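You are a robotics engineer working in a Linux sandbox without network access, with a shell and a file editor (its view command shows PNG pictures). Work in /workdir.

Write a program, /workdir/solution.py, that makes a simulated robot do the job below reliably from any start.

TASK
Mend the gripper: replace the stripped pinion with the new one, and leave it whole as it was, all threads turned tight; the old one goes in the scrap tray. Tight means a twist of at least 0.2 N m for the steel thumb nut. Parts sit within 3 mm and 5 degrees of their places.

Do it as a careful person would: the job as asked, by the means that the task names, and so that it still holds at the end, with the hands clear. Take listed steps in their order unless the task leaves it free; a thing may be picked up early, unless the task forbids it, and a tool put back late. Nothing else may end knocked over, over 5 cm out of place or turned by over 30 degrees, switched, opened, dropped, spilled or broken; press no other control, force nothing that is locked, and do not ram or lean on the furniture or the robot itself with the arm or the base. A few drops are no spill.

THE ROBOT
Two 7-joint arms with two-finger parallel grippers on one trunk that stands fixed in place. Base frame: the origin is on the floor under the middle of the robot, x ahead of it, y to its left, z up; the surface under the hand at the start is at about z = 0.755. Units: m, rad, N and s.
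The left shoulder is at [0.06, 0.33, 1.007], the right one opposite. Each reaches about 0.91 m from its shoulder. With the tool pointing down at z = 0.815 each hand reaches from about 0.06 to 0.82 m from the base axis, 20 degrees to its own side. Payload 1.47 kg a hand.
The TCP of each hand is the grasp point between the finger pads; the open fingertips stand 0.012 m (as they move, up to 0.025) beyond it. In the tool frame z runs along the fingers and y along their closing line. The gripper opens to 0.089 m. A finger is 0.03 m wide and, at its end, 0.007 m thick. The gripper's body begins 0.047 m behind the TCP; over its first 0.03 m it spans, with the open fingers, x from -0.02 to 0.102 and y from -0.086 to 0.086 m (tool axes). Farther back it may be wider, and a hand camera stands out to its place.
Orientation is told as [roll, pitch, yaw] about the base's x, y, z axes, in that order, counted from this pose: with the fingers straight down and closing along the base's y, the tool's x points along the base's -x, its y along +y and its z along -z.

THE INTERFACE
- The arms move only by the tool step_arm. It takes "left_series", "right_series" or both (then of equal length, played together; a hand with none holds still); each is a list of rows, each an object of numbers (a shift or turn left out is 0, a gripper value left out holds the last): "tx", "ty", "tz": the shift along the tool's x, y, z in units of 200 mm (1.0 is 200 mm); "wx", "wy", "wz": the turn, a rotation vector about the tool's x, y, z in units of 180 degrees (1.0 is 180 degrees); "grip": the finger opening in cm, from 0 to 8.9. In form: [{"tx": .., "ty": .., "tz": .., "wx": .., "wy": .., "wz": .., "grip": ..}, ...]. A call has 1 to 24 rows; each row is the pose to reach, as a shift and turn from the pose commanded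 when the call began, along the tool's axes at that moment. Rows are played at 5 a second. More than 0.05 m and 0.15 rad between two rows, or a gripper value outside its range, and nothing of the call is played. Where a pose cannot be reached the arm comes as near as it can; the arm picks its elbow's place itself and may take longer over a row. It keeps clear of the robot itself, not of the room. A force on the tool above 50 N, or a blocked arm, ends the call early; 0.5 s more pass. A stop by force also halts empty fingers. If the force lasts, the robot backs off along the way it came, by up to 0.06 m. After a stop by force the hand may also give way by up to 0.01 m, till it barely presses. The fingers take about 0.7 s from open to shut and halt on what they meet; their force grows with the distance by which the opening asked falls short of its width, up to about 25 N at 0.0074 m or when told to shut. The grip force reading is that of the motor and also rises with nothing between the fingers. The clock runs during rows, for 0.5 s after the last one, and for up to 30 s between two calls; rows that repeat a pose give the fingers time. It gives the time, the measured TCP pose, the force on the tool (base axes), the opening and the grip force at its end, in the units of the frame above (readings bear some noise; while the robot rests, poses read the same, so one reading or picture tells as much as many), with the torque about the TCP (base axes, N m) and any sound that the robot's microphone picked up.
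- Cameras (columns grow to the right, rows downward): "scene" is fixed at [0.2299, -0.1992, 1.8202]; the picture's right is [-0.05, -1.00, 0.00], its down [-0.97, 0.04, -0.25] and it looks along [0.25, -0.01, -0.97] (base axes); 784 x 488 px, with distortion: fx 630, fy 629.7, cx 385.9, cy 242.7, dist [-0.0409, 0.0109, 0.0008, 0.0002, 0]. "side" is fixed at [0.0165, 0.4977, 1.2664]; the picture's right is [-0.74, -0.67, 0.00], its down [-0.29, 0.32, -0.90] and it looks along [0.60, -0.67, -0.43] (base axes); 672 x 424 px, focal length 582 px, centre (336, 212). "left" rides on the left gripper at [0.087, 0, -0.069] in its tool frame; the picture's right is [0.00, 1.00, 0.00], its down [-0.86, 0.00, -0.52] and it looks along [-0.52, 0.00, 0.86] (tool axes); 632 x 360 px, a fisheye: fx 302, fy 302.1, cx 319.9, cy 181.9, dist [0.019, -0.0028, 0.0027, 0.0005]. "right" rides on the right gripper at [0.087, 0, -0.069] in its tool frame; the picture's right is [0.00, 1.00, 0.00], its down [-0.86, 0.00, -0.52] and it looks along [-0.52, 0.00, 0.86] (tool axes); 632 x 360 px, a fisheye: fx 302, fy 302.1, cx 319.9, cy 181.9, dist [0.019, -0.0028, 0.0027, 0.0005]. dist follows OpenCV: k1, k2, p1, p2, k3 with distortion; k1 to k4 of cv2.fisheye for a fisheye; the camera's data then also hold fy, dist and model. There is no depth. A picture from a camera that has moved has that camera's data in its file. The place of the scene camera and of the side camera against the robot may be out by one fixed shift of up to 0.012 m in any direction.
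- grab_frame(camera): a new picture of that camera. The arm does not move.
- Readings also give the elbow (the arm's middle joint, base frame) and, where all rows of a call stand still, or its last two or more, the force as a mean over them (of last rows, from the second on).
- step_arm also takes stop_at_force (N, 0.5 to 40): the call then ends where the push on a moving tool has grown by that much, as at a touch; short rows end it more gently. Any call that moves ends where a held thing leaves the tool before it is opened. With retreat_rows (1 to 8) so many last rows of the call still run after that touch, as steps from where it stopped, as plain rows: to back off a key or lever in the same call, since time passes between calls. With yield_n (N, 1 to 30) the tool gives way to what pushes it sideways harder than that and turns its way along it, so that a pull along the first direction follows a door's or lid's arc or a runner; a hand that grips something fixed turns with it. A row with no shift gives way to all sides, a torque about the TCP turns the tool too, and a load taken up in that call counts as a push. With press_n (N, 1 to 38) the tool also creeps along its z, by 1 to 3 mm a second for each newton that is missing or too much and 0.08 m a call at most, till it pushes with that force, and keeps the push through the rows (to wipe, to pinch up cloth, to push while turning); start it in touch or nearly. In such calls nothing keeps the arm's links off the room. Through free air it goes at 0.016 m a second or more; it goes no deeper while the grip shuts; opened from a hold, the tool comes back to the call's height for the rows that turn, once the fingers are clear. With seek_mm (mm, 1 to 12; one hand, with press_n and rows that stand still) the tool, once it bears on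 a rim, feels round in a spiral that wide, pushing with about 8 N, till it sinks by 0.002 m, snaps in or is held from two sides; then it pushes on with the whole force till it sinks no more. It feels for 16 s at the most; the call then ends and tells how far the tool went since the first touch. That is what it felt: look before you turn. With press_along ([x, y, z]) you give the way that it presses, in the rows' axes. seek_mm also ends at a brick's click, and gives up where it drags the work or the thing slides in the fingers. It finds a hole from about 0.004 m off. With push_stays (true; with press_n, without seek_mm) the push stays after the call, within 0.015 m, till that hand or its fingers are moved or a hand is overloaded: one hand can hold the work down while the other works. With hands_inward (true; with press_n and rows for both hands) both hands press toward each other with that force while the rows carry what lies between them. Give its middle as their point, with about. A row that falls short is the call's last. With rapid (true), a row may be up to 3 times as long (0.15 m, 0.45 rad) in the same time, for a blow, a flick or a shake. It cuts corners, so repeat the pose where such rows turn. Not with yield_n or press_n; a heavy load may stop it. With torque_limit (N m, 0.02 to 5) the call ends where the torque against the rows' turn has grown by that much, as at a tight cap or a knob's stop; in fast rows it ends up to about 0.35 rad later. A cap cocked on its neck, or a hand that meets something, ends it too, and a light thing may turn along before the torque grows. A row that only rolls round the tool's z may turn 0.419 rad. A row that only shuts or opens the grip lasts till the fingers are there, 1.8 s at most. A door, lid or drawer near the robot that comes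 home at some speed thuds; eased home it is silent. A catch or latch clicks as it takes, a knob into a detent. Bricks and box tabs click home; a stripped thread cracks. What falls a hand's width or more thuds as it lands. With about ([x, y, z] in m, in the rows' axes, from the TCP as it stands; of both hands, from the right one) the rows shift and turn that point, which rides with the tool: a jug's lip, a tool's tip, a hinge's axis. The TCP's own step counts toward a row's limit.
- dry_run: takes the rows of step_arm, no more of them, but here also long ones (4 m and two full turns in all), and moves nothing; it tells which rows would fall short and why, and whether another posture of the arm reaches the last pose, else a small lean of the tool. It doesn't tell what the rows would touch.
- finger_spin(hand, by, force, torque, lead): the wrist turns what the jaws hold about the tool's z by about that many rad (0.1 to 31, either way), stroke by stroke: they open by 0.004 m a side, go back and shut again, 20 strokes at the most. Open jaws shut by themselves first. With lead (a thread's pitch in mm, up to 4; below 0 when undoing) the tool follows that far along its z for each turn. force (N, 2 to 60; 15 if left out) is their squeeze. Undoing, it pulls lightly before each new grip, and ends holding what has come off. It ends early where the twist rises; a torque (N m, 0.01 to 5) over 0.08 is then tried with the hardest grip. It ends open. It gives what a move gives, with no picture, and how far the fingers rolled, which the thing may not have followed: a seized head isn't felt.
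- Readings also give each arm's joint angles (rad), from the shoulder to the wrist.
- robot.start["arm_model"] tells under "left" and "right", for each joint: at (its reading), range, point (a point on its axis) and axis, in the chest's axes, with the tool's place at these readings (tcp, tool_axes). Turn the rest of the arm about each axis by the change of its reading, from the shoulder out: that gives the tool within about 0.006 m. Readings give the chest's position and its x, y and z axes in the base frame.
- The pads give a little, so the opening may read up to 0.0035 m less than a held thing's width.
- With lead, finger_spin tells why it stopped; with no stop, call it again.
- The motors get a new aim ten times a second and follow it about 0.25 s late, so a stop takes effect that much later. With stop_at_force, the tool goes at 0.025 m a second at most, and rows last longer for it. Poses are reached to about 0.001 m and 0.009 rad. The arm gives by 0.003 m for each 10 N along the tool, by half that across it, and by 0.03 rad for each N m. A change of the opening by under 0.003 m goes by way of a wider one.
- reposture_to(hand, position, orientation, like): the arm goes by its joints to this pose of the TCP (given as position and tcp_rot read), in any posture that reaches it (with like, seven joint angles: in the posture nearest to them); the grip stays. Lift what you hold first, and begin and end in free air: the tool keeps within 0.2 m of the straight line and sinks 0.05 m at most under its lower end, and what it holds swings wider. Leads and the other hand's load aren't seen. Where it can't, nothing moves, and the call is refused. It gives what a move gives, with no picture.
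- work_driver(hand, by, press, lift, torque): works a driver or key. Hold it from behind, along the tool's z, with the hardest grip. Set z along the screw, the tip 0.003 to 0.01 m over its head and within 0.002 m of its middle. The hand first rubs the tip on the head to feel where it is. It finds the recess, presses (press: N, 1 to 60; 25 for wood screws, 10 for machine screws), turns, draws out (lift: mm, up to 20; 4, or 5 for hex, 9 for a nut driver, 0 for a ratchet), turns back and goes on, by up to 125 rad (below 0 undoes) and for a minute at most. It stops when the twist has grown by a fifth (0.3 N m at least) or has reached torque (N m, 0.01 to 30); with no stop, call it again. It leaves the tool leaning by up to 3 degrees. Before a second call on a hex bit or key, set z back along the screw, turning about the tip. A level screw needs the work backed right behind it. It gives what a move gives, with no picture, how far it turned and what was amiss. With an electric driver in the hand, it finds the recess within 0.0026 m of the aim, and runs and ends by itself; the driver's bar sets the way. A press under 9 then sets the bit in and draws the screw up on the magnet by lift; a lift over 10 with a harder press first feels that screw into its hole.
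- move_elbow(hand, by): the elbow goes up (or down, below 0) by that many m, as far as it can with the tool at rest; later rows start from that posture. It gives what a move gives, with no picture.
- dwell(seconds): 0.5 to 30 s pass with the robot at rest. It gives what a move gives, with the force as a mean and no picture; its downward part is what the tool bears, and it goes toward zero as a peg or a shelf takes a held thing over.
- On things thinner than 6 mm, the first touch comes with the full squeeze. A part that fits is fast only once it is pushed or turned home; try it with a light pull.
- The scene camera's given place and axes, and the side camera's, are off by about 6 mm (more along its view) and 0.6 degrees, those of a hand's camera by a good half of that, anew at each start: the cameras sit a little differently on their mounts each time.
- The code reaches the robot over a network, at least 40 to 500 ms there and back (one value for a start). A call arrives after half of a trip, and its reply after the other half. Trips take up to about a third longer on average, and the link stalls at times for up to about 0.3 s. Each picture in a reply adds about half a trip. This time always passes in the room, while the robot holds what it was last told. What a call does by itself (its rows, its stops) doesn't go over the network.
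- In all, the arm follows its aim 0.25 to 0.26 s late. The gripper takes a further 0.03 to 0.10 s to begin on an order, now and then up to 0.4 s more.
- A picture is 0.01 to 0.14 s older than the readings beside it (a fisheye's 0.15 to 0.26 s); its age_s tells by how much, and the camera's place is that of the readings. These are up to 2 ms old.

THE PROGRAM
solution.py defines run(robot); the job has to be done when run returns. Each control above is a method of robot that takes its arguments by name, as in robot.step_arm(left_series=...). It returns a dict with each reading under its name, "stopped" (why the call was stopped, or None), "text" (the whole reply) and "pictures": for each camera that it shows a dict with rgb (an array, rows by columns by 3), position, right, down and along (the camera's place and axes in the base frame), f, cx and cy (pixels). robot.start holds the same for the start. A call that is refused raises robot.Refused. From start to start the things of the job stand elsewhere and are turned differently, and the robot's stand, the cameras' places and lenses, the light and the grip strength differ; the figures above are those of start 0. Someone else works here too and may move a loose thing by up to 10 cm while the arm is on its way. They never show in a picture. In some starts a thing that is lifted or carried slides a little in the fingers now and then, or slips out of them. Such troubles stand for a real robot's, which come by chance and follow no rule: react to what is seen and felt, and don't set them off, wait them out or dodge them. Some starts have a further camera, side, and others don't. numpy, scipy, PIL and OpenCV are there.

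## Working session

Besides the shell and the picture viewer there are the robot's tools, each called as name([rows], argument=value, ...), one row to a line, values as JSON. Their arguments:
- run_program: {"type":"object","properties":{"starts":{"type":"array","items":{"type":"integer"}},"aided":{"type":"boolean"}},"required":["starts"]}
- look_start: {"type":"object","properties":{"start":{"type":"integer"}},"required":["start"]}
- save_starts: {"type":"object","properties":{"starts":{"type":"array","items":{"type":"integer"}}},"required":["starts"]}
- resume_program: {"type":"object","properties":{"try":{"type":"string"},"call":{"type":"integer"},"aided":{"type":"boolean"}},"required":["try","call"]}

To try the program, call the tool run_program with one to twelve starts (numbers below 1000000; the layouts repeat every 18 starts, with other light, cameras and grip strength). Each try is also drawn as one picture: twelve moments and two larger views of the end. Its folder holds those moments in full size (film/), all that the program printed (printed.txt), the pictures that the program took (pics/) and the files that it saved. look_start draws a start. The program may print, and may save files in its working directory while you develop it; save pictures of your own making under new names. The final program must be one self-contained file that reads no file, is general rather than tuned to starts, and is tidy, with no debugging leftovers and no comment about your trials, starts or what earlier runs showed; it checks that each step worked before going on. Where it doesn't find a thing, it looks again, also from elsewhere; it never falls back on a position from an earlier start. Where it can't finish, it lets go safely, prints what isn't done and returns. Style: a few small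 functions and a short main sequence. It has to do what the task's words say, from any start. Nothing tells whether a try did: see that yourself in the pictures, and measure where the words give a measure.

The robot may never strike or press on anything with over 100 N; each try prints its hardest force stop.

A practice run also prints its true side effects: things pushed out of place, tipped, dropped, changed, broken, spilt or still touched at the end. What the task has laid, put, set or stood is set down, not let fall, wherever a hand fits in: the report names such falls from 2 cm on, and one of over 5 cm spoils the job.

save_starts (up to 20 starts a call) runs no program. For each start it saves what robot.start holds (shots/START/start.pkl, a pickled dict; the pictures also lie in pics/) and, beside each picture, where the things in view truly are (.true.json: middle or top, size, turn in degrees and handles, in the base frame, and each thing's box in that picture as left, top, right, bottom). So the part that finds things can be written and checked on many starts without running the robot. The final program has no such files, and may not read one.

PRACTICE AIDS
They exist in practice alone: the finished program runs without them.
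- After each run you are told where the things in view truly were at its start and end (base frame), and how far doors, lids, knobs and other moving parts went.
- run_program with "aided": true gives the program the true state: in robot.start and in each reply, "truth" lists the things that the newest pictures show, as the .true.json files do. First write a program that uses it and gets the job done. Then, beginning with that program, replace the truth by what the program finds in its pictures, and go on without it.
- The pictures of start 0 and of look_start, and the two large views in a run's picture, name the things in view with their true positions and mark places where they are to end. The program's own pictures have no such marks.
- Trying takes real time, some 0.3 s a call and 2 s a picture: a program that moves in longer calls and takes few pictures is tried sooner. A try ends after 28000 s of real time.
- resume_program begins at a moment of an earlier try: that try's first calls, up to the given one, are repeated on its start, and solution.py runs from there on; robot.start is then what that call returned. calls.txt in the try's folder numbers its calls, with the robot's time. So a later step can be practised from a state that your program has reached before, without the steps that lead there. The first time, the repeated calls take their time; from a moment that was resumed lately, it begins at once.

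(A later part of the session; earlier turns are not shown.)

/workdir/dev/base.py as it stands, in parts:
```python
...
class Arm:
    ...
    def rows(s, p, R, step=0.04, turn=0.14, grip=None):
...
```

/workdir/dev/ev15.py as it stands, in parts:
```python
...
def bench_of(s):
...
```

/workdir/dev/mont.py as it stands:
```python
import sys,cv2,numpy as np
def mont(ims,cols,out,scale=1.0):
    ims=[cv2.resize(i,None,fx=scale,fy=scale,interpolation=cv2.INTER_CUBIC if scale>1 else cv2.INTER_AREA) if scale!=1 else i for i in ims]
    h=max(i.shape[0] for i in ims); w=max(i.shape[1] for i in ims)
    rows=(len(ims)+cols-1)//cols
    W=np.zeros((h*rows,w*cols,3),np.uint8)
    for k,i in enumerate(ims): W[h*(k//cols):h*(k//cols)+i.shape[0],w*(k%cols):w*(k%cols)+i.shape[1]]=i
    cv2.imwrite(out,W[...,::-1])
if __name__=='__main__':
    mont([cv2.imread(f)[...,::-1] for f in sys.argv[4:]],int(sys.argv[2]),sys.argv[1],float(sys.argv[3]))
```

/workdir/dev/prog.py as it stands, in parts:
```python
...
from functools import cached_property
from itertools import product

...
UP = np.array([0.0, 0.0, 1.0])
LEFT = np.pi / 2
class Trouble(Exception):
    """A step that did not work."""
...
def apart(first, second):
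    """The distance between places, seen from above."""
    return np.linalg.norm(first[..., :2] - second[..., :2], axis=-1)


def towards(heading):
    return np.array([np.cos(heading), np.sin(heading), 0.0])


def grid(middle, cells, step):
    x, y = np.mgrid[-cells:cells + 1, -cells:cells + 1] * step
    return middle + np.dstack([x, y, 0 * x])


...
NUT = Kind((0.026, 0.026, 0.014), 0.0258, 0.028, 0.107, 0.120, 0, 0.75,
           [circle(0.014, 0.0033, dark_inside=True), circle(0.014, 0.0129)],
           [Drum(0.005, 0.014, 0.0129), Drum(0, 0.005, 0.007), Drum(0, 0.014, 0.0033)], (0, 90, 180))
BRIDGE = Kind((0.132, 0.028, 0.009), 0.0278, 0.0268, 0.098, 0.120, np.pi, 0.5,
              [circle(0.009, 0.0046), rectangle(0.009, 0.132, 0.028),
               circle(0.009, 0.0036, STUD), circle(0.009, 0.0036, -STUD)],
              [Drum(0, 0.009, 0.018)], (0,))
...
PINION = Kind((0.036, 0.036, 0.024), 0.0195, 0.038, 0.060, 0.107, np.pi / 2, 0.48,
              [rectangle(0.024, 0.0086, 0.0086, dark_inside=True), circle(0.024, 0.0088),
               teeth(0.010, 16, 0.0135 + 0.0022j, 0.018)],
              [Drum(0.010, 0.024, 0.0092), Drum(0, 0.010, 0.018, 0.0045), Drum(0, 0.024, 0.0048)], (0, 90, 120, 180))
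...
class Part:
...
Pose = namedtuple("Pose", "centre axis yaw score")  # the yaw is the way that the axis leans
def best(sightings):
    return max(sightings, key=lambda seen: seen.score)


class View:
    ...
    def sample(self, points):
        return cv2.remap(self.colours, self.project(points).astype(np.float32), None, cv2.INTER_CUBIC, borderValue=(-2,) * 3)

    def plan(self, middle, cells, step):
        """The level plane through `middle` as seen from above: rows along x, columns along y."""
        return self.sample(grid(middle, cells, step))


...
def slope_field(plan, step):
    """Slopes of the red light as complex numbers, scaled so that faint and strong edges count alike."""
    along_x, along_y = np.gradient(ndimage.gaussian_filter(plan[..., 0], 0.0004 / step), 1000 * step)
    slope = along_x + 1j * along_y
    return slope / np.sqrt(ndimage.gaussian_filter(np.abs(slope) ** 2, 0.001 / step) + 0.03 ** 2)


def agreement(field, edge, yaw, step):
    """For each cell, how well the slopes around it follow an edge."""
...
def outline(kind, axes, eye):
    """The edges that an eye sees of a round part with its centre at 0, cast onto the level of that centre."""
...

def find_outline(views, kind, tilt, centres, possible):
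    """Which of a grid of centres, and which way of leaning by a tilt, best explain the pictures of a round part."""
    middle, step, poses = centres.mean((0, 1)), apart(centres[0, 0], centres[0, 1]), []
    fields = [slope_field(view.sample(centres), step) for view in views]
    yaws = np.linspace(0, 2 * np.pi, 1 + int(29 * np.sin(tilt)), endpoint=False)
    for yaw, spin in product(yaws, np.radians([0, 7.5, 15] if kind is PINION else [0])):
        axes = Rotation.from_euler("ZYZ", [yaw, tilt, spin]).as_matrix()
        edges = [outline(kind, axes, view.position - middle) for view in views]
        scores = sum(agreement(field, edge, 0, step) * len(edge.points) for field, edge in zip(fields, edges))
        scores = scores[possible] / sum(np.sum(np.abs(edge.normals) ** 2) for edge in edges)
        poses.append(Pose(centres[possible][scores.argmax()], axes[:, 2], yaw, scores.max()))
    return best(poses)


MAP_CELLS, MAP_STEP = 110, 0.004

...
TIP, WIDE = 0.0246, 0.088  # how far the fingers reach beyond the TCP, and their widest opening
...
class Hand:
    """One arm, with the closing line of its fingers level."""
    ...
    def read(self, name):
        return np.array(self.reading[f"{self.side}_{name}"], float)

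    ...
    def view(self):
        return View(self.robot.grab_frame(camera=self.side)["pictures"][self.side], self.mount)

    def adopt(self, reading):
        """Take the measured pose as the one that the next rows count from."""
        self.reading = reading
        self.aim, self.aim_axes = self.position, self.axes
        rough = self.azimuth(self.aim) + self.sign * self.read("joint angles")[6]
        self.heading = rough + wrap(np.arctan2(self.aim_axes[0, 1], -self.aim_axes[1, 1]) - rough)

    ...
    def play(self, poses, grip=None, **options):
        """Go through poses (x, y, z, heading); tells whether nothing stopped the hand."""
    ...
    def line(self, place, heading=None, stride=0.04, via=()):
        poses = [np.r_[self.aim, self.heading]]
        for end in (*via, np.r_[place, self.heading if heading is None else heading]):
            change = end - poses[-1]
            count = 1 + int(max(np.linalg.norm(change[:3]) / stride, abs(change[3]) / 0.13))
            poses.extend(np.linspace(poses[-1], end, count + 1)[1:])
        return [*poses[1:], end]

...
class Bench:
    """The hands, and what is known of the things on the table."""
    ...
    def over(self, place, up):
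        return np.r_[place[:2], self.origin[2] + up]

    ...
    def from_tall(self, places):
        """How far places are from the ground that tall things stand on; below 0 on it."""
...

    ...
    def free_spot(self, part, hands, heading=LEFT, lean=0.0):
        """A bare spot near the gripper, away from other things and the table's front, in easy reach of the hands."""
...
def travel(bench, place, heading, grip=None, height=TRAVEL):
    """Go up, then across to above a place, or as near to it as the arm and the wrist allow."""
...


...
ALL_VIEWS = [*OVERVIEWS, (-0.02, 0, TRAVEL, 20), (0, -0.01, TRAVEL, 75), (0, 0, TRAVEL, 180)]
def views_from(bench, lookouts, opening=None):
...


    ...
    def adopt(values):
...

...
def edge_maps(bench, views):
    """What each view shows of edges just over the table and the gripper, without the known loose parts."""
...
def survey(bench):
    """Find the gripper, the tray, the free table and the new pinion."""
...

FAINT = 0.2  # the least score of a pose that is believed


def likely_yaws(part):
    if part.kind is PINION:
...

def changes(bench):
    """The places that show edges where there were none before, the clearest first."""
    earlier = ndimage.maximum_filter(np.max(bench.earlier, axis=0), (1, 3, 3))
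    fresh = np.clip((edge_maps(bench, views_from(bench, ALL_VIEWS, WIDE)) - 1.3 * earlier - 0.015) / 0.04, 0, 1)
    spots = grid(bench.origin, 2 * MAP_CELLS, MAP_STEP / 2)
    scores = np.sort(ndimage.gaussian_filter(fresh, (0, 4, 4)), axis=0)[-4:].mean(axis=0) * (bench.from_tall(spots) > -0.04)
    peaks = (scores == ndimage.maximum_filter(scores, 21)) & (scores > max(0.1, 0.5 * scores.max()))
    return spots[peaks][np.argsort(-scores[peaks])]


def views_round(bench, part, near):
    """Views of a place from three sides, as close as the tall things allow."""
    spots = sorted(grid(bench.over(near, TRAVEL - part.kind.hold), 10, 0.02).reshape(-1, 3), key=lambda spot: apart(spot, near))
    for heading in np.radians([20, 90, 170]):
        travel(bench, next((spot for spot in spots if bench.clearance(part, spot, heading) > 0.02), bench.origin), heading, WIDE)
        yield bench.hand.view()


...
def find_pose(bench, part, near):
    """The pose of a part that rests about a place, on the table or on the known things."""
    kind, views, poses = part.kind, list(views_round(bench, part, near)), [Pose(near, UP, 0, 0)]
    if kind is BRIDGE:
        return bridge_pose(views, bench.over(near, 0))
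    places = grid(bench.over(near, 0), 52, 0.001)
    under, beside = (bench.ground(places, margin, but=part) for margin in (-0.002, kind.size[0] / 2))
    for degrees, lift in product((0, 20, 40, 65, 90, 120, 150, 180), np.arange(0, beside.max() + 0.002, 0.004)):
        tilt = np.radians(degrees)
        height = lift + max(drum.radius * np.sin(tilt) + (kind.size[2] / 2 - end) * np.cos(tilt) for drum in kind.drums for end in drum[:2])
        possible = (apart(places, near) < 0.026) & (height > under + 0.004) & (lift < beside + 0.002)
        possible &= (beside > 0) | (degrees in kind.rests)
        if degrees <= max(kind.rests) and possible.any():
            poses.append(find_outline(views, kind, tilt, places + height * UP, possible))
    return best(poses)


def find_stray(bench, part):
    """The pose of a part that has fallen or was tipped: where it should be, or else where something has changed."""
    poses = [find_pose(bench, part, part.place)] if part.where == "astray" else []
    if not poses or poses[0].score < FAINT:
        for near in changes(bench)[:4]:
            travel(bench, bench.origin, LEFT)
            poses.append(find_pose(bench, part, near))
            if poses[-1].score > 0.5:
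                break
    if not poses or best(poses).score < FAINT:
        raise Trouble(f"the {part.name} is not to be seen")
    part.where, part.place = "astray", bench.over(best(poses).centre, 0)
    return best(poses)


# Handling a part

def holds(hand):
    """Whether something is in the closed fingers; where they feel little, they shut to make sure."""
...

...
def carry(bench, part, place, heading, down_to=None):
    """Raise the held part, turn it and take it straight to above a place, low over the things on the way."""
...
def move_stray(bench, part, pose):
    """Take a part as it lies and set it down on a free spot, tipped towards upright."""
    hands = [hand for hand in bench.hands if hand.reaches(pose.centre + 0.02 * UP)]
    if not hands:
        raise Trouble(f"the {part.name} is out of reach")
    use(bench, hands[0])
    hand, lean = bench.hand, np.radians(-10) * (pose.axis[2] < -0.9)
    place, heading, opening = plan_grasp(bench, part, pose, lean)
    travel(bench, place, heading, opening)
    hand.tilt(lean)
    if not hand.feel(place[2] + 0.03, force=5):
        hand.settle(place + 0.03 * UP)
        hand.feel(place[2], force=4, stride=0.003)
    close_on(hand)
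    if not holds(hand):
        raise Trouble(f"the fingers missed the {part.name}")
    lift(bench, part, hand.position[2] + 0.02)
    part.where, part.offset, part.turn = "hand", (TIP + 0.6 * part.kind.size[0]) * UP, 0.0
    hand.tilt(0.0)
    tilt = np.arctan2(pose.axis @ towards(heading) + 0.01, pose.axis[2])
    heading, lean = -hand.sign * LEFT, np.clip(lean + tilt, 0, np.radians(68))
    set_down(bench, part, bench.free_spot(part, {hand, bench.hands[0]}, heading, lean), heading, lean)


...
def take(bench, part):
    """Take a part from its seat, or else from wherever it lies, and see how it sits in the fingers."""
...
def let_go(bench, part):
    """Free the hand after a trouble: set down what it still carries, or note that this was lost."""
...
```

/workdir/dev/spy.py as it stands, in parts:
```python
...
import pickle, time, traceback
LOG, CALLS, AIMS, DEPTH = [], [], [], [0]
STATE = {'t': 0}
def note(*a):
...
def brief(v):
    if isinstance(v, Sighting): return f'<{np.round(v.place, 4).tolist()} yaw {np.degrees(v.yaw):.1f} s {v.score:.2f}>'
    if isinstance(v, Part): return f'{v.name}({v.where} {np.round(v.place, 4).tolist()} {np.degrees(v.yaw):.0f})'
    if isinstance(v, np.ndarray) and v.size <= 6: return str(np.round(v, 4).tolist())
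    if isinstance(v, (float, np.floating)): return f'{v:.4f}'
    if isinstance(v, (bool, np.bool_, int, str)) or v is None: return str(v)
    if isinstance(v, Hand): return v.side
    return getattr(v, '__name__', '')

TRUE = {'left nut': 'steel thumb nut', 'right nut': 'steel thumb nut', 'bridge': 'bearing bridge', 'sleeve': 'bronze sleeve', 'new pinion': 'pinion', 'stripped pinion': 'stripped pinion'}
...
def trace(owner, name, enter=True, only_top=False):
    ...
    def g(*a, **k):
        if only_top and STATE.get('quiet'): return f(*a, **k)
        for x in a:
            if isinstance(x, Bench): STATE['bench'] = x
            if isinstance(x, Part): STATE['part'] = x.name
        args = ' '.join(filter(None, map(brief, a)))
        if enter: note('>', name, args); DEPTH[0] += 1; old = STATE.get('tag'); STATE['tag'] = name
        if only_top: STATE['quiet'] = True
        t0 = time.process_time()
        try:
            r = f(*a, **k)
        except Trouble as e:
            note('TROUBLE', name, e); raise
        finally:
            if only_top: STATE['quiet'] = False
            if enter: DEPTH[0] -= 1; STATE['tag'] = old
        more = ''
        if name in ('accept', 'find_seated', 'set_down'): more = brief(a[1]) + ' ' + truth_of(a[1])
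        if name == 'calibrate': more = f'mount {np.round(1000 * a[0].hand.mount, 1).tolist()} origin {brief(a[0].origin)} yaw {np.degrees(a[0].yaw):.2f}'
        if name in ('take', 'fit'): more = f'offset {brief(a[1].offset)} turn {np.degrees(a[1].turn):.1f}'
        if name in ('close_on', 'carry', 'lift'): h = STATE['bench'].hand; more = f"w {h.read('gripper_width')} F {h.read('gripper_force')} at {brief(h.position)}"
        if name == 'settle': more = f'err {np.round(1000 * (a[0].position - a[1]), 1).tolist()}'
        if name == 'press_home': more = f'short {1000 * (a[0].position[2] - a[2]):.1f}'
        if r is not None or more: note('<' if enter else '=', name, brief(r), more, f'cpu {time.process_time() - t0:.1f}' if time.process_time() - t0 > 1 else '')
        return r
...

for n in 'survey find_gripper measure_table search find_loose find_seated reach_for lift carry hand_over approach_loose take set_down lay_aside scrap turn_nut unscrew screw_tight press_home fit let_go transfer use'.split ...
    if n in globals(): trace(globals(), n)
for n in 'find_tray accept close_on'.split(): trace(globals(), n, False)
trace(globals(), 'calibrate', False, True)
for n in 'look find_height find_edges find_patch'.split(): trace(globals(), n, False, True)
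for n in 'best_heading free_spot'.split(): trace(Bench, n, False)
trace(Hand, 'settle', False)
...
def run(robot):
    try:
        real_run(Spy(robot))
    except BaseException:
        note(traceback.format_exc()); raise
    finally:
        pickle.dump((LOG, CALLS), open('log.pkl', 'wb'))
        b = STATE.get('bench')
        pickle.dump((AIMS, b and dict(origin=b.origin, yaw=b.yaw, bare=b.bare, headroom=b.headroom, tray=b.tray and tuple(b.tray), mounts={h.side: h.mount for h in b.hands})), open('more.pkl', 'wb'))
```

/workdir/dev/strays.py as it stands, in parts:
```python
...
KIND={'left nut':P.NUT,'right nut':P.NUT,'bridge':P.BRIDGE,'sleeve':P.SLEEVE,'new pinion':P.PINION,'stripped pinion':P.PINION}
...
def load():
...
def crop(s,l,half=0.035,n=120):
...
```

```bash
cd /workdir; python3 - <<'E'
p='/workdir/dev/prog.py'; s=open(p).read()
def rep(a,b,n=1):
    global s
    assert s.count(a)==n,(a,s.count(a))
    s=s.replace(a,b)
rep('''    for degrees, lift in product((0, 20, 40, 65, 90, 120, 150, 180), np.arange(0, beside.max() + 0.002, 0.004)):''','''    close = apart(places, near) < 0.026
    for degrees, level in product((0, 20, 40, 65, 90, 120, 150, 180), np.unique(under[close].round(3))):''')
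rep('''height = lift + max(''','''height = level + max(''')
rep('''        possible = (apart(places, near) < 0.026) & (height > under + 0.004) & (lift < beside + 0.002)
        possible &= (beside > 0) | (degrees in kind.rests)
''','''        possible = close & (height > under + 0.004) & (level < beside + 0.002) & ((beside > level + 0.002) | (degrees in kind.rests))
''')
open(p,'w').write(s)
E
export OMP_NUM_THREADS=1 OPENBLAS_NUM_THREADS=1; timeout 570 python3 dev/ev16.py g
```

```text
 0 left nut true   0 z 0.875 got  20 yaw    0 err [-4, -2, -4] s 0.60 t 6 BAD 
 1 ight nut true   0 z 0.875 got  40 yaw   57 err [-3, -5, -3] s 0.55 t 7 BAD ghost 0.33 room -7
 2 left nut true  90 z 0.875 got  90 yaw  228 err [-1, 0, -1] s 0.60 t 7  
 3 sleeve   true  90 z 0.763 got  90 yaw   48 err [0, -1, 0] s 0.74 t 1  ghost 0.30 room 6
 4 d pinion true   4 z 0.775 got   0 yaw    0 err [-1, -1, -4] s 0.25 t 7  
 5 w pinion true 120 z 0.769 got 120 yaw  305 err [0, 0, 1] s 0.25 t 3  ghost 0.22 room 10
 6 sleeve   true   0 z 0.845 got  20 yaw  144 err [-2, -4, -11] s 0.39 t 2 BAD 
 7 w pinion true   0 z 0.767 got   0 yaw    0 err [-1, 0, 0] s 0.54 t 7  ghost 0.31 room 12
 8 left nut true 180 z 0.762 got   0 yaw    0 err [-1, 0, 0] s 0.81 t 2 BAD 
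 9 bridge   true  90 z 0.775 got   0 yaw   90 err [0, -4, 5] s 0.69 t 14 BAD 
10 d pinion true 120 z 0.769 got 120 yaw  180 err [0, 0, 1] s 0.29 t 6  
11 left nut true 180 z 0.762 got 180 yaw    0 err [-1, -1, 0] s 0.52 t 2  ghost 0.11 room 14
12 ight nut true   0 z 0.875 got  20 yaw  108 err [1, -4, -4] s 0.63 t 7 BAD 
13 bridge   true  11 z 0.868 got   0 yaw   85 err [0, 6, -5] s 0.89 t 14 BAD 
14 w pinion true 180 z 0.767 got 180 yaw    0 err [0, 0, 0] s 0.38 t 3  
15 left nut true   0 z 0.875 got  20 yaw  108 err [1, -4, -4] s 0.55 t 6 BAD ghost 0.39 room -7
16 ight nut true 180 z 0.762 got   0 yaw    0 err [1, 1, 0] s 0.85 t 0 BAD 
17 left nut true   0 z 0.875 got  20 yaw    0 err [-4, 0, -4] s 0.63 t 7 BAD ghost 0.37 room 4
18 w pinion true 120 z 0.769 got 120 yaw   69 err [1, 0, 1] s 0.36 t 3  
19 left nut true 180 z 0.762 got 180 yaw    0 err [0, 0, 0] s 0.83 t 4  ghost 0.48 room -3
20 ight nut true 180 z 0.762 got 180 yaw    0 err [0, 1, 0] s 0.86 t 2  
21 bridge   true   0 z 0.857 got   0 yaw   90 err [-1, -1, -6] s 0.96 t 14 BAD 
22 left nut true  26 z 0.877 got  20 yaw   36 err [-3, -4, -7] s 0.59 t 7 BAD 
23 left nut true 180 z 0.762 got 180 yaw    0 err [1, 0, 0] s 0.90 t 0  ghost 0.15 room 117
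24 d pinion true 120 z 0.769 got 120 yaw  332 err [1, -1, 0] s 0.27 t 3  
25 w pinion true   0 z 0.767 got  90 yaw  276 err [-3, -13, 58] s 0.25 t 12 BAD ghost 0.36 room -13
26 bridge   true  90 z 0.821 got   0 yaw   90 err [0, -1, 2] s 0.75 t 14  
27 d pinion true   4 z 0.776 got   0 yaw    0 err [0, -2, -5] s 0.25 t 6 BAD ghost 0.35 room -3
28 left nut true   0 z 0.875 got  20 yaw   36 err [-4, -3, -5] s 0.56 t 7 BAD 
29 ight nut true  37 z 0.765 got  40 yaw  133 err [1, -2, 0] s 0.77 t 9  ghost 0.41 room -9
30 w pinion true   0 z 0.874 got   0 yaw    0 err [0, -1, -1] s 0.46 t 37  
31 left nut true  90 z 0.768 got  20 yaw  216 err [3, 3, -4] s 0.47 t 3 BAD ghost 0.18 room 35
32 sleeve   true  90 z 0.763 got  90 yaw  264 err [0, 0, 0] s 0.64 t 1  
33 d pinion true  27 z 0.773 got  20 yaw   36 err [0, 0, -1] s 0.29 t 16  ghost 0.16 room 8
34 w pinion true 180 z 0.767 got 180 yaw    0 err [0, 0, 0] s 0.43 t 12  
35 left nut true 180 z 0.747 got 180 yaw    0 err [-8, 5, 15] s 0.37 t 0 BAD ghost 0.29 room 211
36 ight nut true 180 z 0.762 got 180 yaw    0 err [0, 0, 0] s 0.89 t 0  
37 sleeve   true  90 z 0.763 got  90 yaw  180 err [0, 0, 0] s 0.67 t 0  ghost 0.03 room 15
38 d pinion true 180 z 0.767 got 180 yaw    0 err [-1, 1, 0] s 0.42 t 11  
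39 left nut true  90 z 0.768 got   0 yaw    0 err [4, 5, -6] s 0.38 t 1 BAD ghost 0.46 room -7
40 ight nut true 180 z 0.762 got   0 yaw    0 err [0, 2, 0] s 0.85 t 3 BAD 
41 sleeve   true  90 z 0.763 got  90 yaw  252 err [0, 1, 0] s 0.67 t 1  ghost 0.23 room 10
42 d pinion true 180 z 0.767 got 180 yaw    0 err [0, 1, 0] s 0.40 t 5  
43 left nut true 180 z 0.762 got 180 yaw    0 err [0, 0, 0] s 0.91 t 0  ghost 0.25 room 204
44 ight nut true 180 z 0.762 got 180 yaw    0 err [0, 0, 0] s 0.90 t 0  
45 sleeve   true  90 z 0.763 got  90 yaw  168 err [-1, 0, 0] s 0.66 t 1  ghost 0.42 room -7
46 d pinion true 120 z 0.769 got 120 yaw  277 err [1, 0, 0] s 0.21 t 3  
47 w pinion true  20 z 0.772 got  20 yaw  252 err [0, 0, 0] s 0.62 t 6  ghost 0.16 room -1
48 left nut true 180 z 0.762 got 180 yaw    0 err [0, 0, 0] s 0.85 t 2  
49 d pinion true  17 z 0.771 got  20 yaw   72 err [-1, 0, 1] s 0.30 t 7  ghost 0.14 room 11
50 left nut true  90 z 0.768 got  90 yaw  336 err [0, 1, 0] s 0.47 t 0  
51 left nut true 180 z 0.762 got 180 yaw    0 err [0, 0, 0] s 0.79 t 0  ghost 0.07 room 96
52 ight nut true 180 z 0.762 got 180 yaw    0 err [0, 0, 0] s 0.81 t 0  
53 sleeve   true  90 z 0.763 got  90 yaw    0 err [0, 2, 0] s 0.47 t 0  ghost 0.24 room 1
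54 d pinion true  20 z 0.772 got  20 yaw  144 err [1, 0, 0] s 0.31 t 9  
55 left nut true  90 z 0.768 got  90 yaw   96 err [20, -18, 8] s 0.45 t 4 BAD ghost 0.44 room 8
56 ight nut true 180 z 0.762 got 180 yaw    0 err [-1, 1, 0] s 0.85 t 0  
57 w pinion true  90 z 0.773 got  90 yaw   60 err [0, 0, 0] s 0.43 t 13  ghost 0.25 room 1
58 left nut true  20 z 0.749 got   0 yaw    0 err [-4, 8, 13] s 0.42 t 1 BAD 
59 ight nut true 180 z 0.762 got 180 yaw    0 err [0, 1, 0] s 0.81 t 1  ghost 0.22 room 91
60 sleeve   true  90 z 0.763 got  90 yaw  180 err [0, -1, 0] s 0.66 t 1  
61 left nut true  90 z 0.768 got  90 yaw  168 err [1, 0, 0] s 0.43 t 1  ghost 0.05 room 103
62 ight nut true  90 z 0.768 got   0 yaw    0 err [3, 4, -6] s 0.43 t 1 BAD 
63 sleeve   true  90 z 0.763 got  90 yaw  144 err [1, 0, 0] s 0.65 t 1  ghost 0.15 room 33
64 left nut true 180 z 0.747 got 180 yaw    0 err [-6, 1, 15] s 0.35 t 0 BAD 
65 ight nut true 180 z 0.762 got 180 yaw    0 err [0, 0, 0] s 0.89 t 1  ghost 0.13 room 73
66 d pinion true 120 z 0.769 got 120 yaw  125 err [1, -1, 1] s 0.38 t 7  
```

```bash
cd /workdir; cat > /tmp/crops.py <<'E'
import sys; sys.path.insert(0,'/workdir/dev')
import strays as T, numpy as np, cv2
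from mont import mont
S=T.load(); ims=[]
for k in map(int,sys.argv[1:]):
    s=S[k]; im=np.hstack([T.crop(s,l,0.025,160) for l in s['close']]); cv2.putText(im,f"{k} t{s['tilt']} y{s['yaw']:.0f}",(2,13),0,0.5,(255,255,0),1); ims.append(im)
mont(ims,3,'/workdir/view/a.png',1.0)
E
python3 /tmp/crops.py 8 16 40 11 23 31 39 55 62 50 25 46 5 4 27
```

```text
(no output)
```

View /workdir/view/a.png

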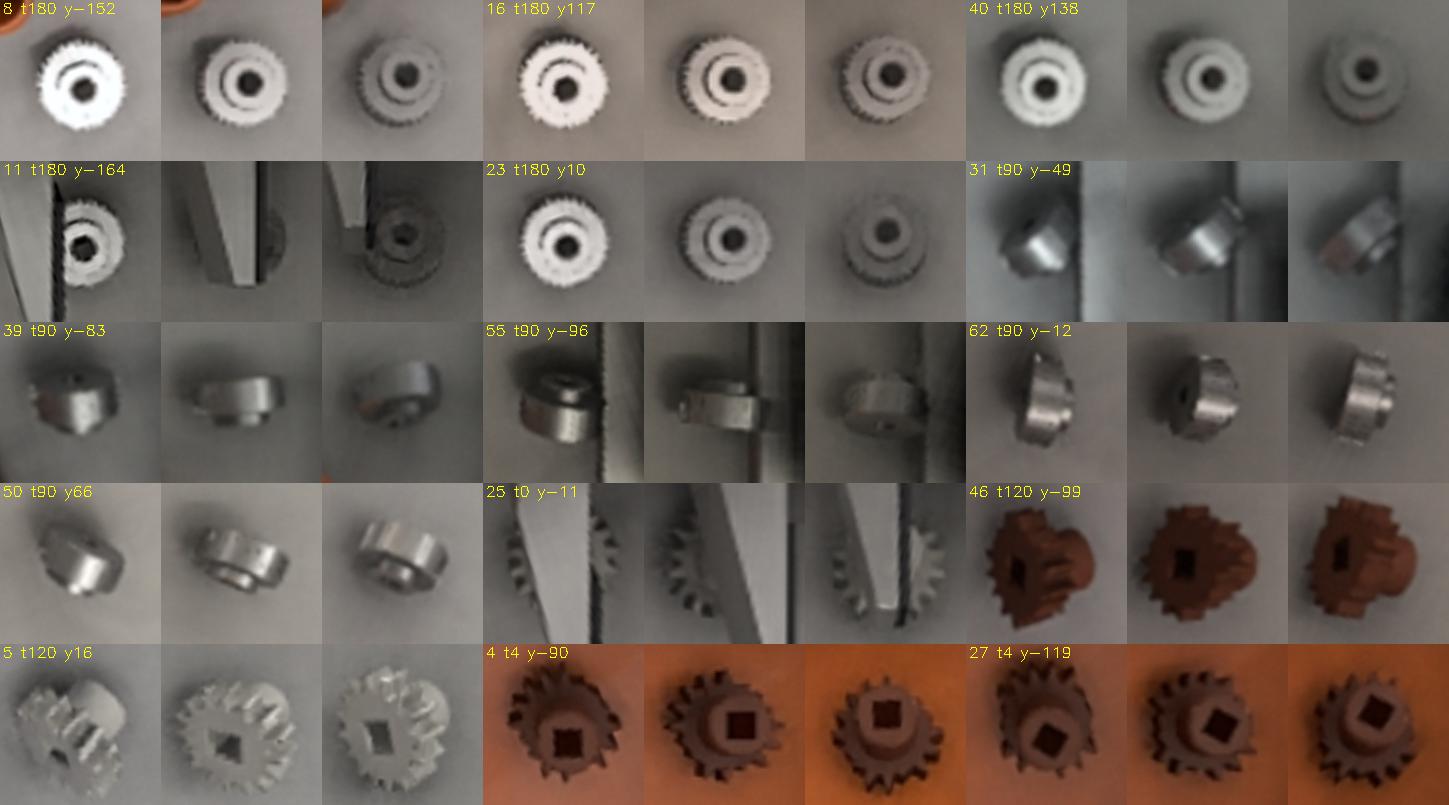

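```bash
cd /workdir; cat > dev/ev17.py <<'E'
import sys,time; sys.path.insert(0,'/workdir/dev')
import strays as T, numpy as np, prog as P, pickle, cv2
from prog import *
from ev15 import bench_of
from multiprocessing import Pool
cv2.setNumThreads(1)
S=T.load()
def refine(views,kind,pose,mode):
    step=0.0005; tilt=np.arccos(np.clip(pose.axis[2],-1,1))
    fields=[slope_field(v.plan(pose.centre,60,step),step) for v in views]; out=[]
    for yaw in pose.yaw+np.radians([-6,0,6] if 0.1<tilt<3 else [0]):
      for spin in np.radians(np.arange(0,22.5,4.5) if kind is PINION else [0]):
        axes=Rotation.from_euler("ZYZ",[yaw,tilt,spin]).as_matrix(); edges=[outline(kind,axes,v.position-pose.centre) for v in views]
        sc=sum(agreement(f,e,0,step)*len(e.points) for f,e in zip(fields,edges))[54:67,54:67]; w=sum(np.sum(np.abs(e.normals)**2) for e in edges)
        out.append((sc.max()/w,w))
    return max(out)
def one(k):
    s=S[k]; kind=T.KIND[s['name']]; b=bench_of(s)
    if kind is BRIDGE or not 0.755<s['centre'][2]<0.79: return
    b.parts=[p for p in b.parts if P.apart(p.place,s['centre'])>0.004]
    rng=np.random.default_rng(k); near=s['centre']+0.012*P.towards(rng.uniform(0,7)); near[2]=b.origin[2]
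    views=[T.view(s,l) for l in s['close']]; P.views_round=lambda *a:views
    part=P.Part(s['name'],kind,b.origin,near,0,'astray'); got=[]
    f=P.find_outline
    def g(*a): r=f(*a); got.append(r); return r
    P.find_outline=g; P.find_pose(b,part,near); P.find_outline=f
    by={}
    for r in got:
        t=round(np.degrees(np.arccos(np.clip(r.axis[2],-1,1))))
        if t not in by or r.score>by[t].score: by[t]=r
    return k,{t:(r.score,*refine(views,kind,r,0),1000*np.linalg.norm(r.centre-s['centre'])) for t,r in by.items()}
with Pool(2) as p: R=[r for r in p.map(one,range(len(S))) if r]
pickle.dump(R,open('/tmp/R2.pkl','wb'))
for k,by in R:
    s=S[k]; o=sorted(by,key=lambda t:-by[t][1])[:3]
    print(k,s['name'][-6:],s['tilt'],' | '.join(f"{t}: {by[t][0]:.2f} {by[t][1]:.2f} e{by[t][3]:.0f}" for t in o),'BAD' if abs(o[0]-s['tilt'])>22 else '')
E
export OMP_NUM_THREADS=1 OPENBLAS_NUM_THREADS=1; timeout 570 python3 dev/ev17.py
```

```text
3 sleeve 90 90: 0.74 1.01 e1 | 40: 0.36 0.46 e6 | 0: 0.43 0.46 e2 
4 pinion 4 0: 0.25 0.30 e4 | 90: 0.16 0.18 e7 | 120: 0.11 0.12 e9 
5 pinion 120 120: 0.25 0.35 e1 | 90: 0.15 0.17 e11 | 180: 0.07 0.10 e14 
7 pinion 0 0: 0.54 0.65 e1 | 90: 0.24 0.42 e10 | 20: 0.28 0.32 e5 
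8 ft nut 180 180: 0.80 0.90 e1 | 0: 0.81 0.81 e1 | 40: 0.33 0.43 e9 
10 pinion 120 120: 0.29 0.43 e1 | 90: 0.16 0.14 e8 | 65: 0.11 0.14 e24 
11 ft nut 180 180: 0.52 0.56 e1 | 90: 0.38 0.52 e60 | 0: 0.44 0.47 e1 
14 pinion 180 180: 0.38 0.91 e1 | 90: 0.20 0.22 e16 | 0: 0.11 0.18 e5 
16 ht nut 180 180: 0.84 1.00 e0 | 0: 0.85 0.88 e1 | 90: 0.31 0.31 e6 
18 pinion 120 120: 0.36 0.45 e1 | 90: 0.16 0.18 e5 | 180: 0.07 0.09 e17 
19 ft nut 180 180: 0.83 0.93 e0 | 0: 0.67 0.72 e0 | 20: 0.52 0.61 e4 
20 ht nut 180 180: 0.86 0.97 e1 | 0: 0.72 0.75 e1 | 90: 0.33 0.25 e36 
23 ft nut 180 180: 0.90 1.00 e1 | 0: 0.79 0.81 e1 | 90: 0.28 0.30 e7 
24 pinion 120 120: 0.27 0.45 e2 | 90: 0.18 0.19 e8 | 180: 0.07 0.08 e12 
25 pinion 0 90: 0.25 0.28 e59 | 120: 0.19 0.20 e56 | 65: 0.16 0.19 e69 BAD
27 pinion 4 0: 0.25 0.28 e6 | 120: 0.20 0.22 e30 | 90: 0.20 0.20 e4 
29 ht nut 37 40: 0.77 0.89 e2 | 90: 0.54 0.77 e35 | 20: 0.59 0.65 e1 
31 ft nut 90 90: 0.46 0.55 e6 | 20: 0.47 0.50 e6 | 65: 0.43 0.49 e18 
32 sleeve 90 90: 0.64 0.74 e0 | 65: 0.28 0.44 e13 | 0: 0.43 0.44 e2 
33 pinion 27 20: 0.29 0.38 e1 | 40: 0.25 0.29 e3 | 65: 0.18 0.22 e6 
34 pinion 180 180: 0.43 0.67 e0 | 0: 0.26 0.45 e14 | 150: 0.26 0.33 e6 
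36 ht nut 180 180: 0.89 0.99 e1 | 0: 0.74 0.81 e1 | 90: 0.29 0.33 e8 
37 sleeve 90 90: 0.67 0.86 e1 | 0: 0.33 0.38 e2 
38 pinion 180 180: 0.42 0.59 e1 | 150: 0.22 0.26 e6 | 120: 0.19 0.19 e12 
39 ft nut 90 90: 0.37 0.53 e1 | 0: 0.38 0.39 e9 | 65: 0.34 0.39 e35 
40 ht nut 180 180: 0.83 0.97 e1 | 0: 0.85 0.89 e2 | 20: 0.77 0.81 e2 
41 sleeve 90 90: 0.67 0.84 e1 | 0: 0.41 0.43 e3 | 65: 0.32 0.38 e25 
42 pinion 180 180: 0.40 0.47 e1 | 90: 0.15 0.19 e7 | 0: 0.11 0.13 e5 
43 ft nut 180 180: 0.91 1.02 e0 | 0: 0.83 0.86 e1 | 90: 0.29 0.30 e6 
44 ht nut 180 180: 0.90 1.00 e0 | 0: 0.90 0.89 e0 | 90: 0.30 0.32 e8 
45 sleeve 90 90: 0.66 0.85 e1 | 0: 0.42 0.41 e4 | 65: 0.21 0.14 e38 
46 pinion 120 120: 0.21 0.49 e1 | 90: 0.20 0.21 e8 | 0: 0.08 0.08 e13 
47 pinion 20 20: 0.62 0.80 e1 | 40: 0.27 0.32 e4 | 0: 0.23 0.24 e7 
48 ft nut 180 180: 0.85 0.94 e0 | 0: 0.76 0.79 e0 | 90: 0.29 0.32 e7 
49 pinion 17 20: 0.30 0.39 e2 | 0: 0.19 0.24 e4 | 40: 0.20 0.24 e6 
50 ft nut 90 90: 0.47 0.58 e1 | 0: 0.35 0.36 e9 | 180: 0.31 0.33 e11 
51 ft nut 180 180: 0.79 0.88 e1 | 0: 0.79 0.79 e1 | 90: 0.29 0.33 e8 
52 ht nut 180 180: 0.81 0.91 e0 | 0: 0.73 0.80 e1 | 90: 0.28 0.27 e8 
53 sleeve 90 90: 0.47 0.52 e2 | 0: 0.36 0.37 e7 
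54 pinion 20 20: 0.31 0.36 e1 | 40: 0.22 0.24 e6 | 90: 0.17 0.17 e7 
55 ft nut 90 65: 0.44 0.49 e30 | 20: 0.38 0.42 e5 | 120: 0.34 0.39 e27 BAD
56 ht nut 180 180: 0.85 1.01 e1 | 0: 0.77 0.84 e1 | 90: 0.27 0.33 e7 
57 pinion 90 90: 0.43 0.56 e0 | 65: 0.18 0.25 e29 | 120: 0.17 0.21 e24 
59 ht nut 180 180: 0.81 0.94 e1 | 0: 0.67 0.71 e2 | 90: 0.28 0.30 e6 
60 sleeve 90 90: 0.66 0.90 e1 | 0: 0.41 0.45 e2 | 65: 0.21 0.27 e13 
61 ft nut 90 90: 0.43 0.63 e1 | 0: 0.39 0.41 e12 | 180: 0.33 0.35 e11 
62 ht nut 90 90: 0.38 0.61 e1 | 0: 0.43 0.43 e8 | 180: 0.34 0.34 e6 
63 sleeve 90 90: 0.65 0.83 e2 | 0: 0.39 0.42 e3 | 65: 0.36 0.40 e23 
65 ht nut 180 180: 0.89 0.99 e0 | 0: 0.75 0.80 e0 | 90: 0.29 0.30 e8 
66 pinion 120 120: 0.38 0.56 e1 | 90: 0.16 0.19 e11 | 65: 0.12 0.14 e20 
```

```bash
cd /workdir; python3 - <<'E'
p='/workdir/dev/prog.py'; s=open(p).read()
def rep(a,b,n=1):
    global s
    assert s.count(a)==n,(a,s.count(a))
    s=s.replace(a,b)
def cut(a,b,new=''):
    global s
    i=s.index(a); j=s.index(b,i); s=s[:i]+new+s[j:]
cut('def find_outline(','MAP_CELLS, MAP_STEP =','''def match_outline(views, kind, tilt, yaws, centres, weights):
    """Which of a grid of centres, and which way of leaning by a tilt, best explain the pictures of a round part."""
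    middle, step, poses = centres.mean((0, 1)), apart(centres[0, 0], centres[0, 1]), []
    fields = [slope_field(view.sample(centres), step) for view in views]
    for yaw, spin in product(yaws, np.pi / 32 * np.arange(4 if kind is PINION else 1)):
        axes = Rotation.from_euler("ZYZ", [yaw, tilt, spin]).as_matrix()
        edges = [outline(kind, axes, view.position - middle) for view in views]
        scores = weights * sum(agreement(field, edge, 0, step) * len(edge.points) for field, edge in zip(fields, edges))
        length = sum(np.sum(np.abs(edge.normals) ** 2) for edge in edges)
        poses.append(Pose(centres.reshape(-1, 3)[scores.argmax()], axes[:, 2], yaw, scores.max() / length))
    return best(poses)


def find_outline(views, kind, tilt, centres, weights):
    """Match a round part's outline roughly, then finely."""
    yaws = np.linspace(0, 2 * np.pi, 1 + int(29 * np.sin(tilt)), endpoint=False)
    rough = match_outline(views, kind, tilt, yaws, centres, weights)
    weight, centres = weights.flat[apart(centres, rough.centre).argmin()], grid(rough.centre, 56, 0.0005)
    return match_outline(views, kind, tilt, rough.yaw + np.radians([-6, 0, 6]), centres, weight * (apart(centres, rough.centre) < 0.003))


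''')
rep('''FAINT = 0.2  # the least score of a pose that is believed


''','')
cut('def changes(bench):','def views_round','''def changes(bench):
    """The places that show the most edges where there were none before."""
    earlier = ndimage.maximum_filter(np.max(bench.earlier, axis=0), (1, 3, 3))
    fresh = np.clip((edge_maps(bench, views_from(bench, ALL_VIEWS, WIDE)) - 1.3 * earlier - 0.015) / 0.04, 0, 1)
    spots = grid(bench.origin, 2 * MAP_CELLS, MAP_STEP / 2)
    scores = np.sort(ndimage.gaussian_filter(fresh, (0, 4, 4)), axis=0)[-4:].mean(axis=0) * (bench.from_tall(spots) > -0.04)
    peaks = (scores == ndimage.maximum_filter(scores, 21)) & (scores > max(0.1, 0.5 * scores.max()))
    return sorted(map(Sighting, spots[peaks], repeat(0), scores[peaks]), key=lambda seen: -seen.score)[:3]


''')
rep('import product','import product, repeat')
cut('def find_stray(bench, part):','# Handling a part','''def find_stray(bench, part):
    """The pose of a part that has fallen or was tipped: where it should be, or else where something has changed."""
    least, poses = 0.55 * part.kind.clear, []
    pose = find_pose(bench, part, part.place) if part.where == "astray" else None
    if not pose or pose.score < least:
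        for change in changes(bench):
            travel(bench, bench.origin, LEFT)
            pose = find_pose(bench, part, change.place)
            if pose.score > least:
                poses.append(pose._replace(score=pose.score * change.score))
        if not poses:
            raise Trouble(f"the {part.name} is not to be seen")
        pose = best(poses)
    part.where, part.place = "astray", bench.over(pose.centre, 0)
    return pose


''')
rep('''            poses.append(find_outline(views, kind, tilt, places + height * UP, possible))''','''            poses.append(find_outline(views, kind, tilt, places + height * UP, possible * (1 - (apart(places, near) / 0.055) ** 2)))''')
rep('''    if not holds(hand):
        raise Trouble(f"the fingers missed''','''    if not holds(hand):
        part.where = "lost"
        raise Trouble(f"the fingers missed''')
open(p,'w').write(s)
E
export OMP_NUM_THREADS=1 OPENBLAS_NUM_THREADS=1; timeout 570 python3 dev/ev16.py g | grep -E "BAD|ghost|pinion" | grep -v "z 0.875"
```

```text
 3 sleeve   true  90 z 0.763 got  90 yaw   54 err [0, -1, 0] s 0.95 t 2  ghost 0.31 room -6
 4 d pinion true   4 z 0.775 got   0 yaw    6 err [-1, -1, -4] s 0.29 t 11  
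 5 w pinion true 120 z 0.769 got 120 yaw  311 err [0, 0, 1] s 0.32 t 5  ghost 0.23 room 9
 6 sleeve   true   0 z 0.845 got  20 yaw  138 err [-2, -4, -11] s 0.43 t 3 BAD 
 7 w pinion true   0 z 0.767 got   0 yaw    6 err [-1, -1, 0] s 0.65 t 11  ghost 0.32 room 12
 9 bridge   true  90 z 0.775 got   0 yaw   90 err [0, -4, 5] s 0.69 t 14 BAD 
10 d pinion true 120 z 0.769 got 120 yaw  180 err [0, 0, 1] s 0.38 t 11  
11 left nut true 180 z 0.762 got 180 yaw   -6 err [0, -1, 0] s 0.53 t 2  ghost 0.08 room 12
13 bridge   true  11 z 0.868 got   0 yaw   85 err [0, 6, -5] s 0.89 t 14 BAD 
14 w pinion true 180 z 0.767 got 180 yaw   -6 err [0, 0, 0] s 0.82 t 5  
18 w pinion true 120 z 0.769 got 120 yaw   63 err [0, 0, 1] s 0.43 t 5  
19 left nut true 180 z 0.762 got 180 yaw   -6 err [0, 0, 0] s 0.88 t 4  ghost 0.36 room -3
21 bridge   true   0 z 0.857 got   0 yaw   90 err [-1, -1, -6] s 0.96 t 13 BAD 
22 left nut true  26 z 0.877 got  20 yaw   42 err [-3, -4, -7] s 0.60 t 9 BAD 
23 left nut true 180 z 0.762 got 180 yaw    0 err [1, 0, 0] s 0.95 t 1  ghost 0.09 room 117
24 d pinion true 120 z 0.769 got 120 yaw  332 err [0, -1, 0] s 0.40 t 5  
25 w pinion true   0 z 0.767 got  90 yaw   90 err [6, 2, 58] s 0.24 t 21 BAD ghost 0.40 room -27
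27 d pinion true   4 z 0.776 got   0 yaw    0 err [1, -1, -5] s 0.28 t 10 BAD ghost 0.24 room -3
29 ight nut true  37 z 0.765 got  40 yaw  127 err [1, -1, 0] s 0.85 t 11  ghost 0.21 room -8
30 w pinion true   0 z 0.874 got   0 yaw   -6 err [1, -1, 0] s 0.77 t 63  
31 left nut true  90 z 0.768 got  90 yaw  222 err [4, 4, 0] s 0.53 t 4 BAD ghost 0.09 room 33
33 d pinion true  27 z 0.773 got  40 yaw   63 err [0, -3, 3] s 0.28 t 26  ghost 0.16 room 10
34 w pinion true 180 z 0.767 got 180 yaw   -6 err [0, 1, 0] s 0.56 t 21  
35 left nut true 180 z 0.747 got 180 yaw   -6 err [-8, 6, 15] s 0.39 t 1 BAD ghost 0.32 room 204
37 sleeve   true  90 z 0.763 got  90 yaw  180 err [0, 0, 0] s 0.82 t 1  ghost 0.03 room 16
38 d pinion true 180 z 0.767 got 180 yaw    6 err [-1, 1, 0] s 0.41 t 20  
39 left nut true  90 z 0.768 got  90 yaw    6 err [0, 1, 0] s 0.50 t 2  ghost 0.46 room -7
41 sleeve   true  90 z 0.763 got  90 yaw  252 err [1, 1, 0] s 0.80 t 1  ghost 0.24 room 11
42 d pinion true 180 z 0.767 got 180 yaw    6 err [0, 0, 0] s 0.47 t 7  
43 left nut true 180 z 0.762 got 180 yaw    0 err [0, 0, 0] s 0.97 t 1  ghost 0.24 room 186
45 sleeve   true  90 z 0.763 got  90 yaw  174 err [0, 0, 0] s 0.82 t 1  ghost 0.43 room -7
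46 d pinion true 120 z 0.769 got 120 yaw  271 err [0, 0, 0] s 0.44 t 4  
47 w pinion true  20 z 0.772 got  20 yaw  258 err [0, 0, 0] s 0.73 t 10  ghost 0.15 room 1
49 d pinion true  17 z 0.771 got  20 yaw   78 err [-1, 0, 1] s 0.35 t 11  ghost 0.12 room 11
51 left nut true 180 z 0.762 got 180 yaw    6 err [0, 0, 0] s 0.84 t 1  ghost 0.06 room 98
53 sleeve   true  90 z 0.763 got  90 yaw    0 err [0, -1, 0] s 0.49 t 0  ghost 0.25 room -8
54 d pinion true  20 z 0.772 got  20 yaw  138 err [1, 0, 0] s 0.36 t 13  
55 left nut true  90 z 0.768 got  65 yaw  267 err [19, -17, 7] s 0.45 t 4 BAD ghost 0.35 room -2
57 w pinion true  90 z 0.773 got  90 yaw   54 err [-1, 0, 0] s 0.52 t 21  ghost 0.29 room 2
58 left nut true  20 z 0.749 got   0 yaw    6 err [-4, 7, 13] s 0.45 t 1 BAD 
59 ight nut true 180 z 0.762 got 180 yaw    0 err [0, 1, 0] s 0.88 t 1  ghost 0.16 room 93
61 left nut true  90 z 0.768 got  90 yaw  162 err [1, 0, 0] s 0.60 t 1  ghost 0.05 room 101
63 sleeve   true  90 z 0.763 got  90 yaw  144 err [1, 0, 0] s 0.78 t 2  ghost 0.05 room 33
64 left nut true 180 z 0.747 got 180 yaw    6 err [-5, 1, 15] s 0.36 t 1 BAD 
65 ight nut true 180 z 0.762 got 180 yaw    0 err [0, 0, 0] s 0.95 t 1  ghost 0.08 room 75
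66 d pinion true 120 z 0.769 got 120 yaw  131 err [1, -1, 1] s 0.52 t 11  
```

```bash
cd /workdir; python3 - <<'E'
p='/workdir/dev/spy.py'; s=open(p).read()
def rep(a,b,n=1):
    global s
    assert s.count(a)==n,(a,s.count(a))
    s=s.replace(a,b)
rep('''    if isinstance(v, Part):''','''    if isinstance(v, Pose): return f'<{np.round(v.centre, 4).tolist()} tilt {np.degrees(np.arccos(np.clip(v.axis[2], -1, 1))):.0f} yaw {np.degrees(v.yaw):.0f} s {v.score:.2f}>'
    if isinstance(v, list): return ' '.join(map(brief, v[:4]))
    if isinstance(v, Part):''')
rep("for n in 'survey find_gripper","for n in 'recover find_stray move_stray changes find_pose survey find_gripper")
rep("'find_tray accept close_on'","'find_tray accept close_on plan_grasp'")
rep("for n in 'look find_height","for n in 'bridge_pose look find_height")
rep('''        if name == 'calibrate':''','''        if name == 'find_pose': more = 'TRUE ' + ' '.join(f'{np.round(1000 * (np.array(l[1:4]) - r.centre)).astype(int).tolist()} tilt {l[5]}' for l in STATE['truth'] if l[0] == TRUE[a[1].name])
        if name == 'calibrate':''')
rep('''        finally:
            if only_top''','''        finally:
            if name in ('changes', 'edge_maps'): SNAPS.append((name, len(LOG), [(p.name, p.where, p.place.copy(), p.yaw) for p in a[0].parts], tuple(a[0].tray), STATE.get('part'), STATE.get('truth')))
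            if only_top''')
rep("LOG, CALLS, AIMS, DEPTH = [], [], [], [0]","LOG, CALLS, AIMS, DEPTH, SNAPS = [], [], [], [0], []")
rep("dict(origin=b.origin,","dict(snaps=SNAPS, origin=b.origin,")
rep("for n in 'best_heading free_spot'","trace(globals(), 'edge_maps')\nfor n in 'best_heading free_spot'")
open(p,'w').write(s)
E
cat > dev/drop3.py <<'E'

# ---- dev only: release parts on purpose to try the recovery ----
RNG = np.random.default_rng(int(time.time() * 1000) % 2 ** 31)
def true_of(bench, part):
    c = [l for l in STATE['truth'] if l[0] == TRUE[part.name]]
    if part.kind is NUT:
        other = next(p for p in bench.parts if p.kind is NUT and p is not part)
        c = [l for l in c if np.linalg.norm(np.array(l[1:3]) - other.place[:2]) > 0.008 and (l[3] > 0.7 or other.where != 'gone')]
    return c[0] if c else None

def release(bench, part):
    hand = bench.hand
    if part.place[2] > bench.origin[2] + 0.03: place = bench.free_spot(part, [hand])
    else: place = part.home
    def move(place, heading=None, grip=None, via=()):
        poses = hand.line(place, heading, stride=0.025, via=via)
        k = int(RNG.choice([k for k, p in enumerate(poses[:21]) if p[2] - part.kind.hold > bench.origin[2] + 0.03]))
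        def step(rows, **o):
            rows[k]['grip'] = 100 * (part.kind.grip + 0.003)
            return Hand.step(hand, rows[:k + 1 + int(RNG.random() < 0.7)], **o)
        hand.step = step
        hand.play(poses[:22]); del hand.step
        hand.adopt(bench.robot.dwell(seconds=2))
        raise Trouble('dropped')
    hand.move = move
    try: carry(bench, part, place, LEFT)
    except Trouble: pass
    del hand.move
    let_go(bench, part); hand.view()
    l = true_of(bench, part)
    note('RESULT', part.name, l and np.round(np.array(l[1:4]) - bench.origin, 3).tolist(), l and l[4:])
    return l

def experiment(robot):
    bench = Bench(robot)
    survey(bench)
    left, right, bridge, sleeve, old, new = bench.parts
    for part, count in ((left, 2), (right, 2), (bridge, 2), (sleeve, 2), (old, 1), (new, 2)):
        t0, l = len(CALLS), None
        for k in range(count + 1):
            for attempt in range(2 if l and l[3] < 0.7 else 4):
                try:
                    if attempt: let_go(bench, part)
                    if attempt > 1 and part.where == 'table': part.where = 'astray'
                    take(bench, part); break
                except (Trouble, robot.Refused) as e: note('AGAIN', part.name, e)
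            else:
                note('OUTCOME FAILED', part.name, len(CALLS) - t0)
                try: let_go(bench, part)
                except (Trouble, robot.Refused): pass
                part.where = 'gone'; break
            t = true_of(bench, part)
            if k: note('OUTCOME OK', part.name, 'attempts', attempt + 1, 'calls', len(CALLS) - t0, 'tilt', t and t[5])
            try:
                if k < count: l = release(bench, part); t0 = len(CALLS)
                else: (scrap if part is old else lay_aside)(bench, part)
            except (Trouble, robot.Refused) as e:
                note('SKIP', e); let_go(bench, part)
        if part is bridge: bench.earlier.append(edge_maps(bench, views_from(bench, ALL_VIEWS, WIDE)))
real_run = experiment
E
cat dev/prog.py dev/spy.py dev/drop3.py > solution.py; python3 -c "import solution"
```

```text
(no output)
```

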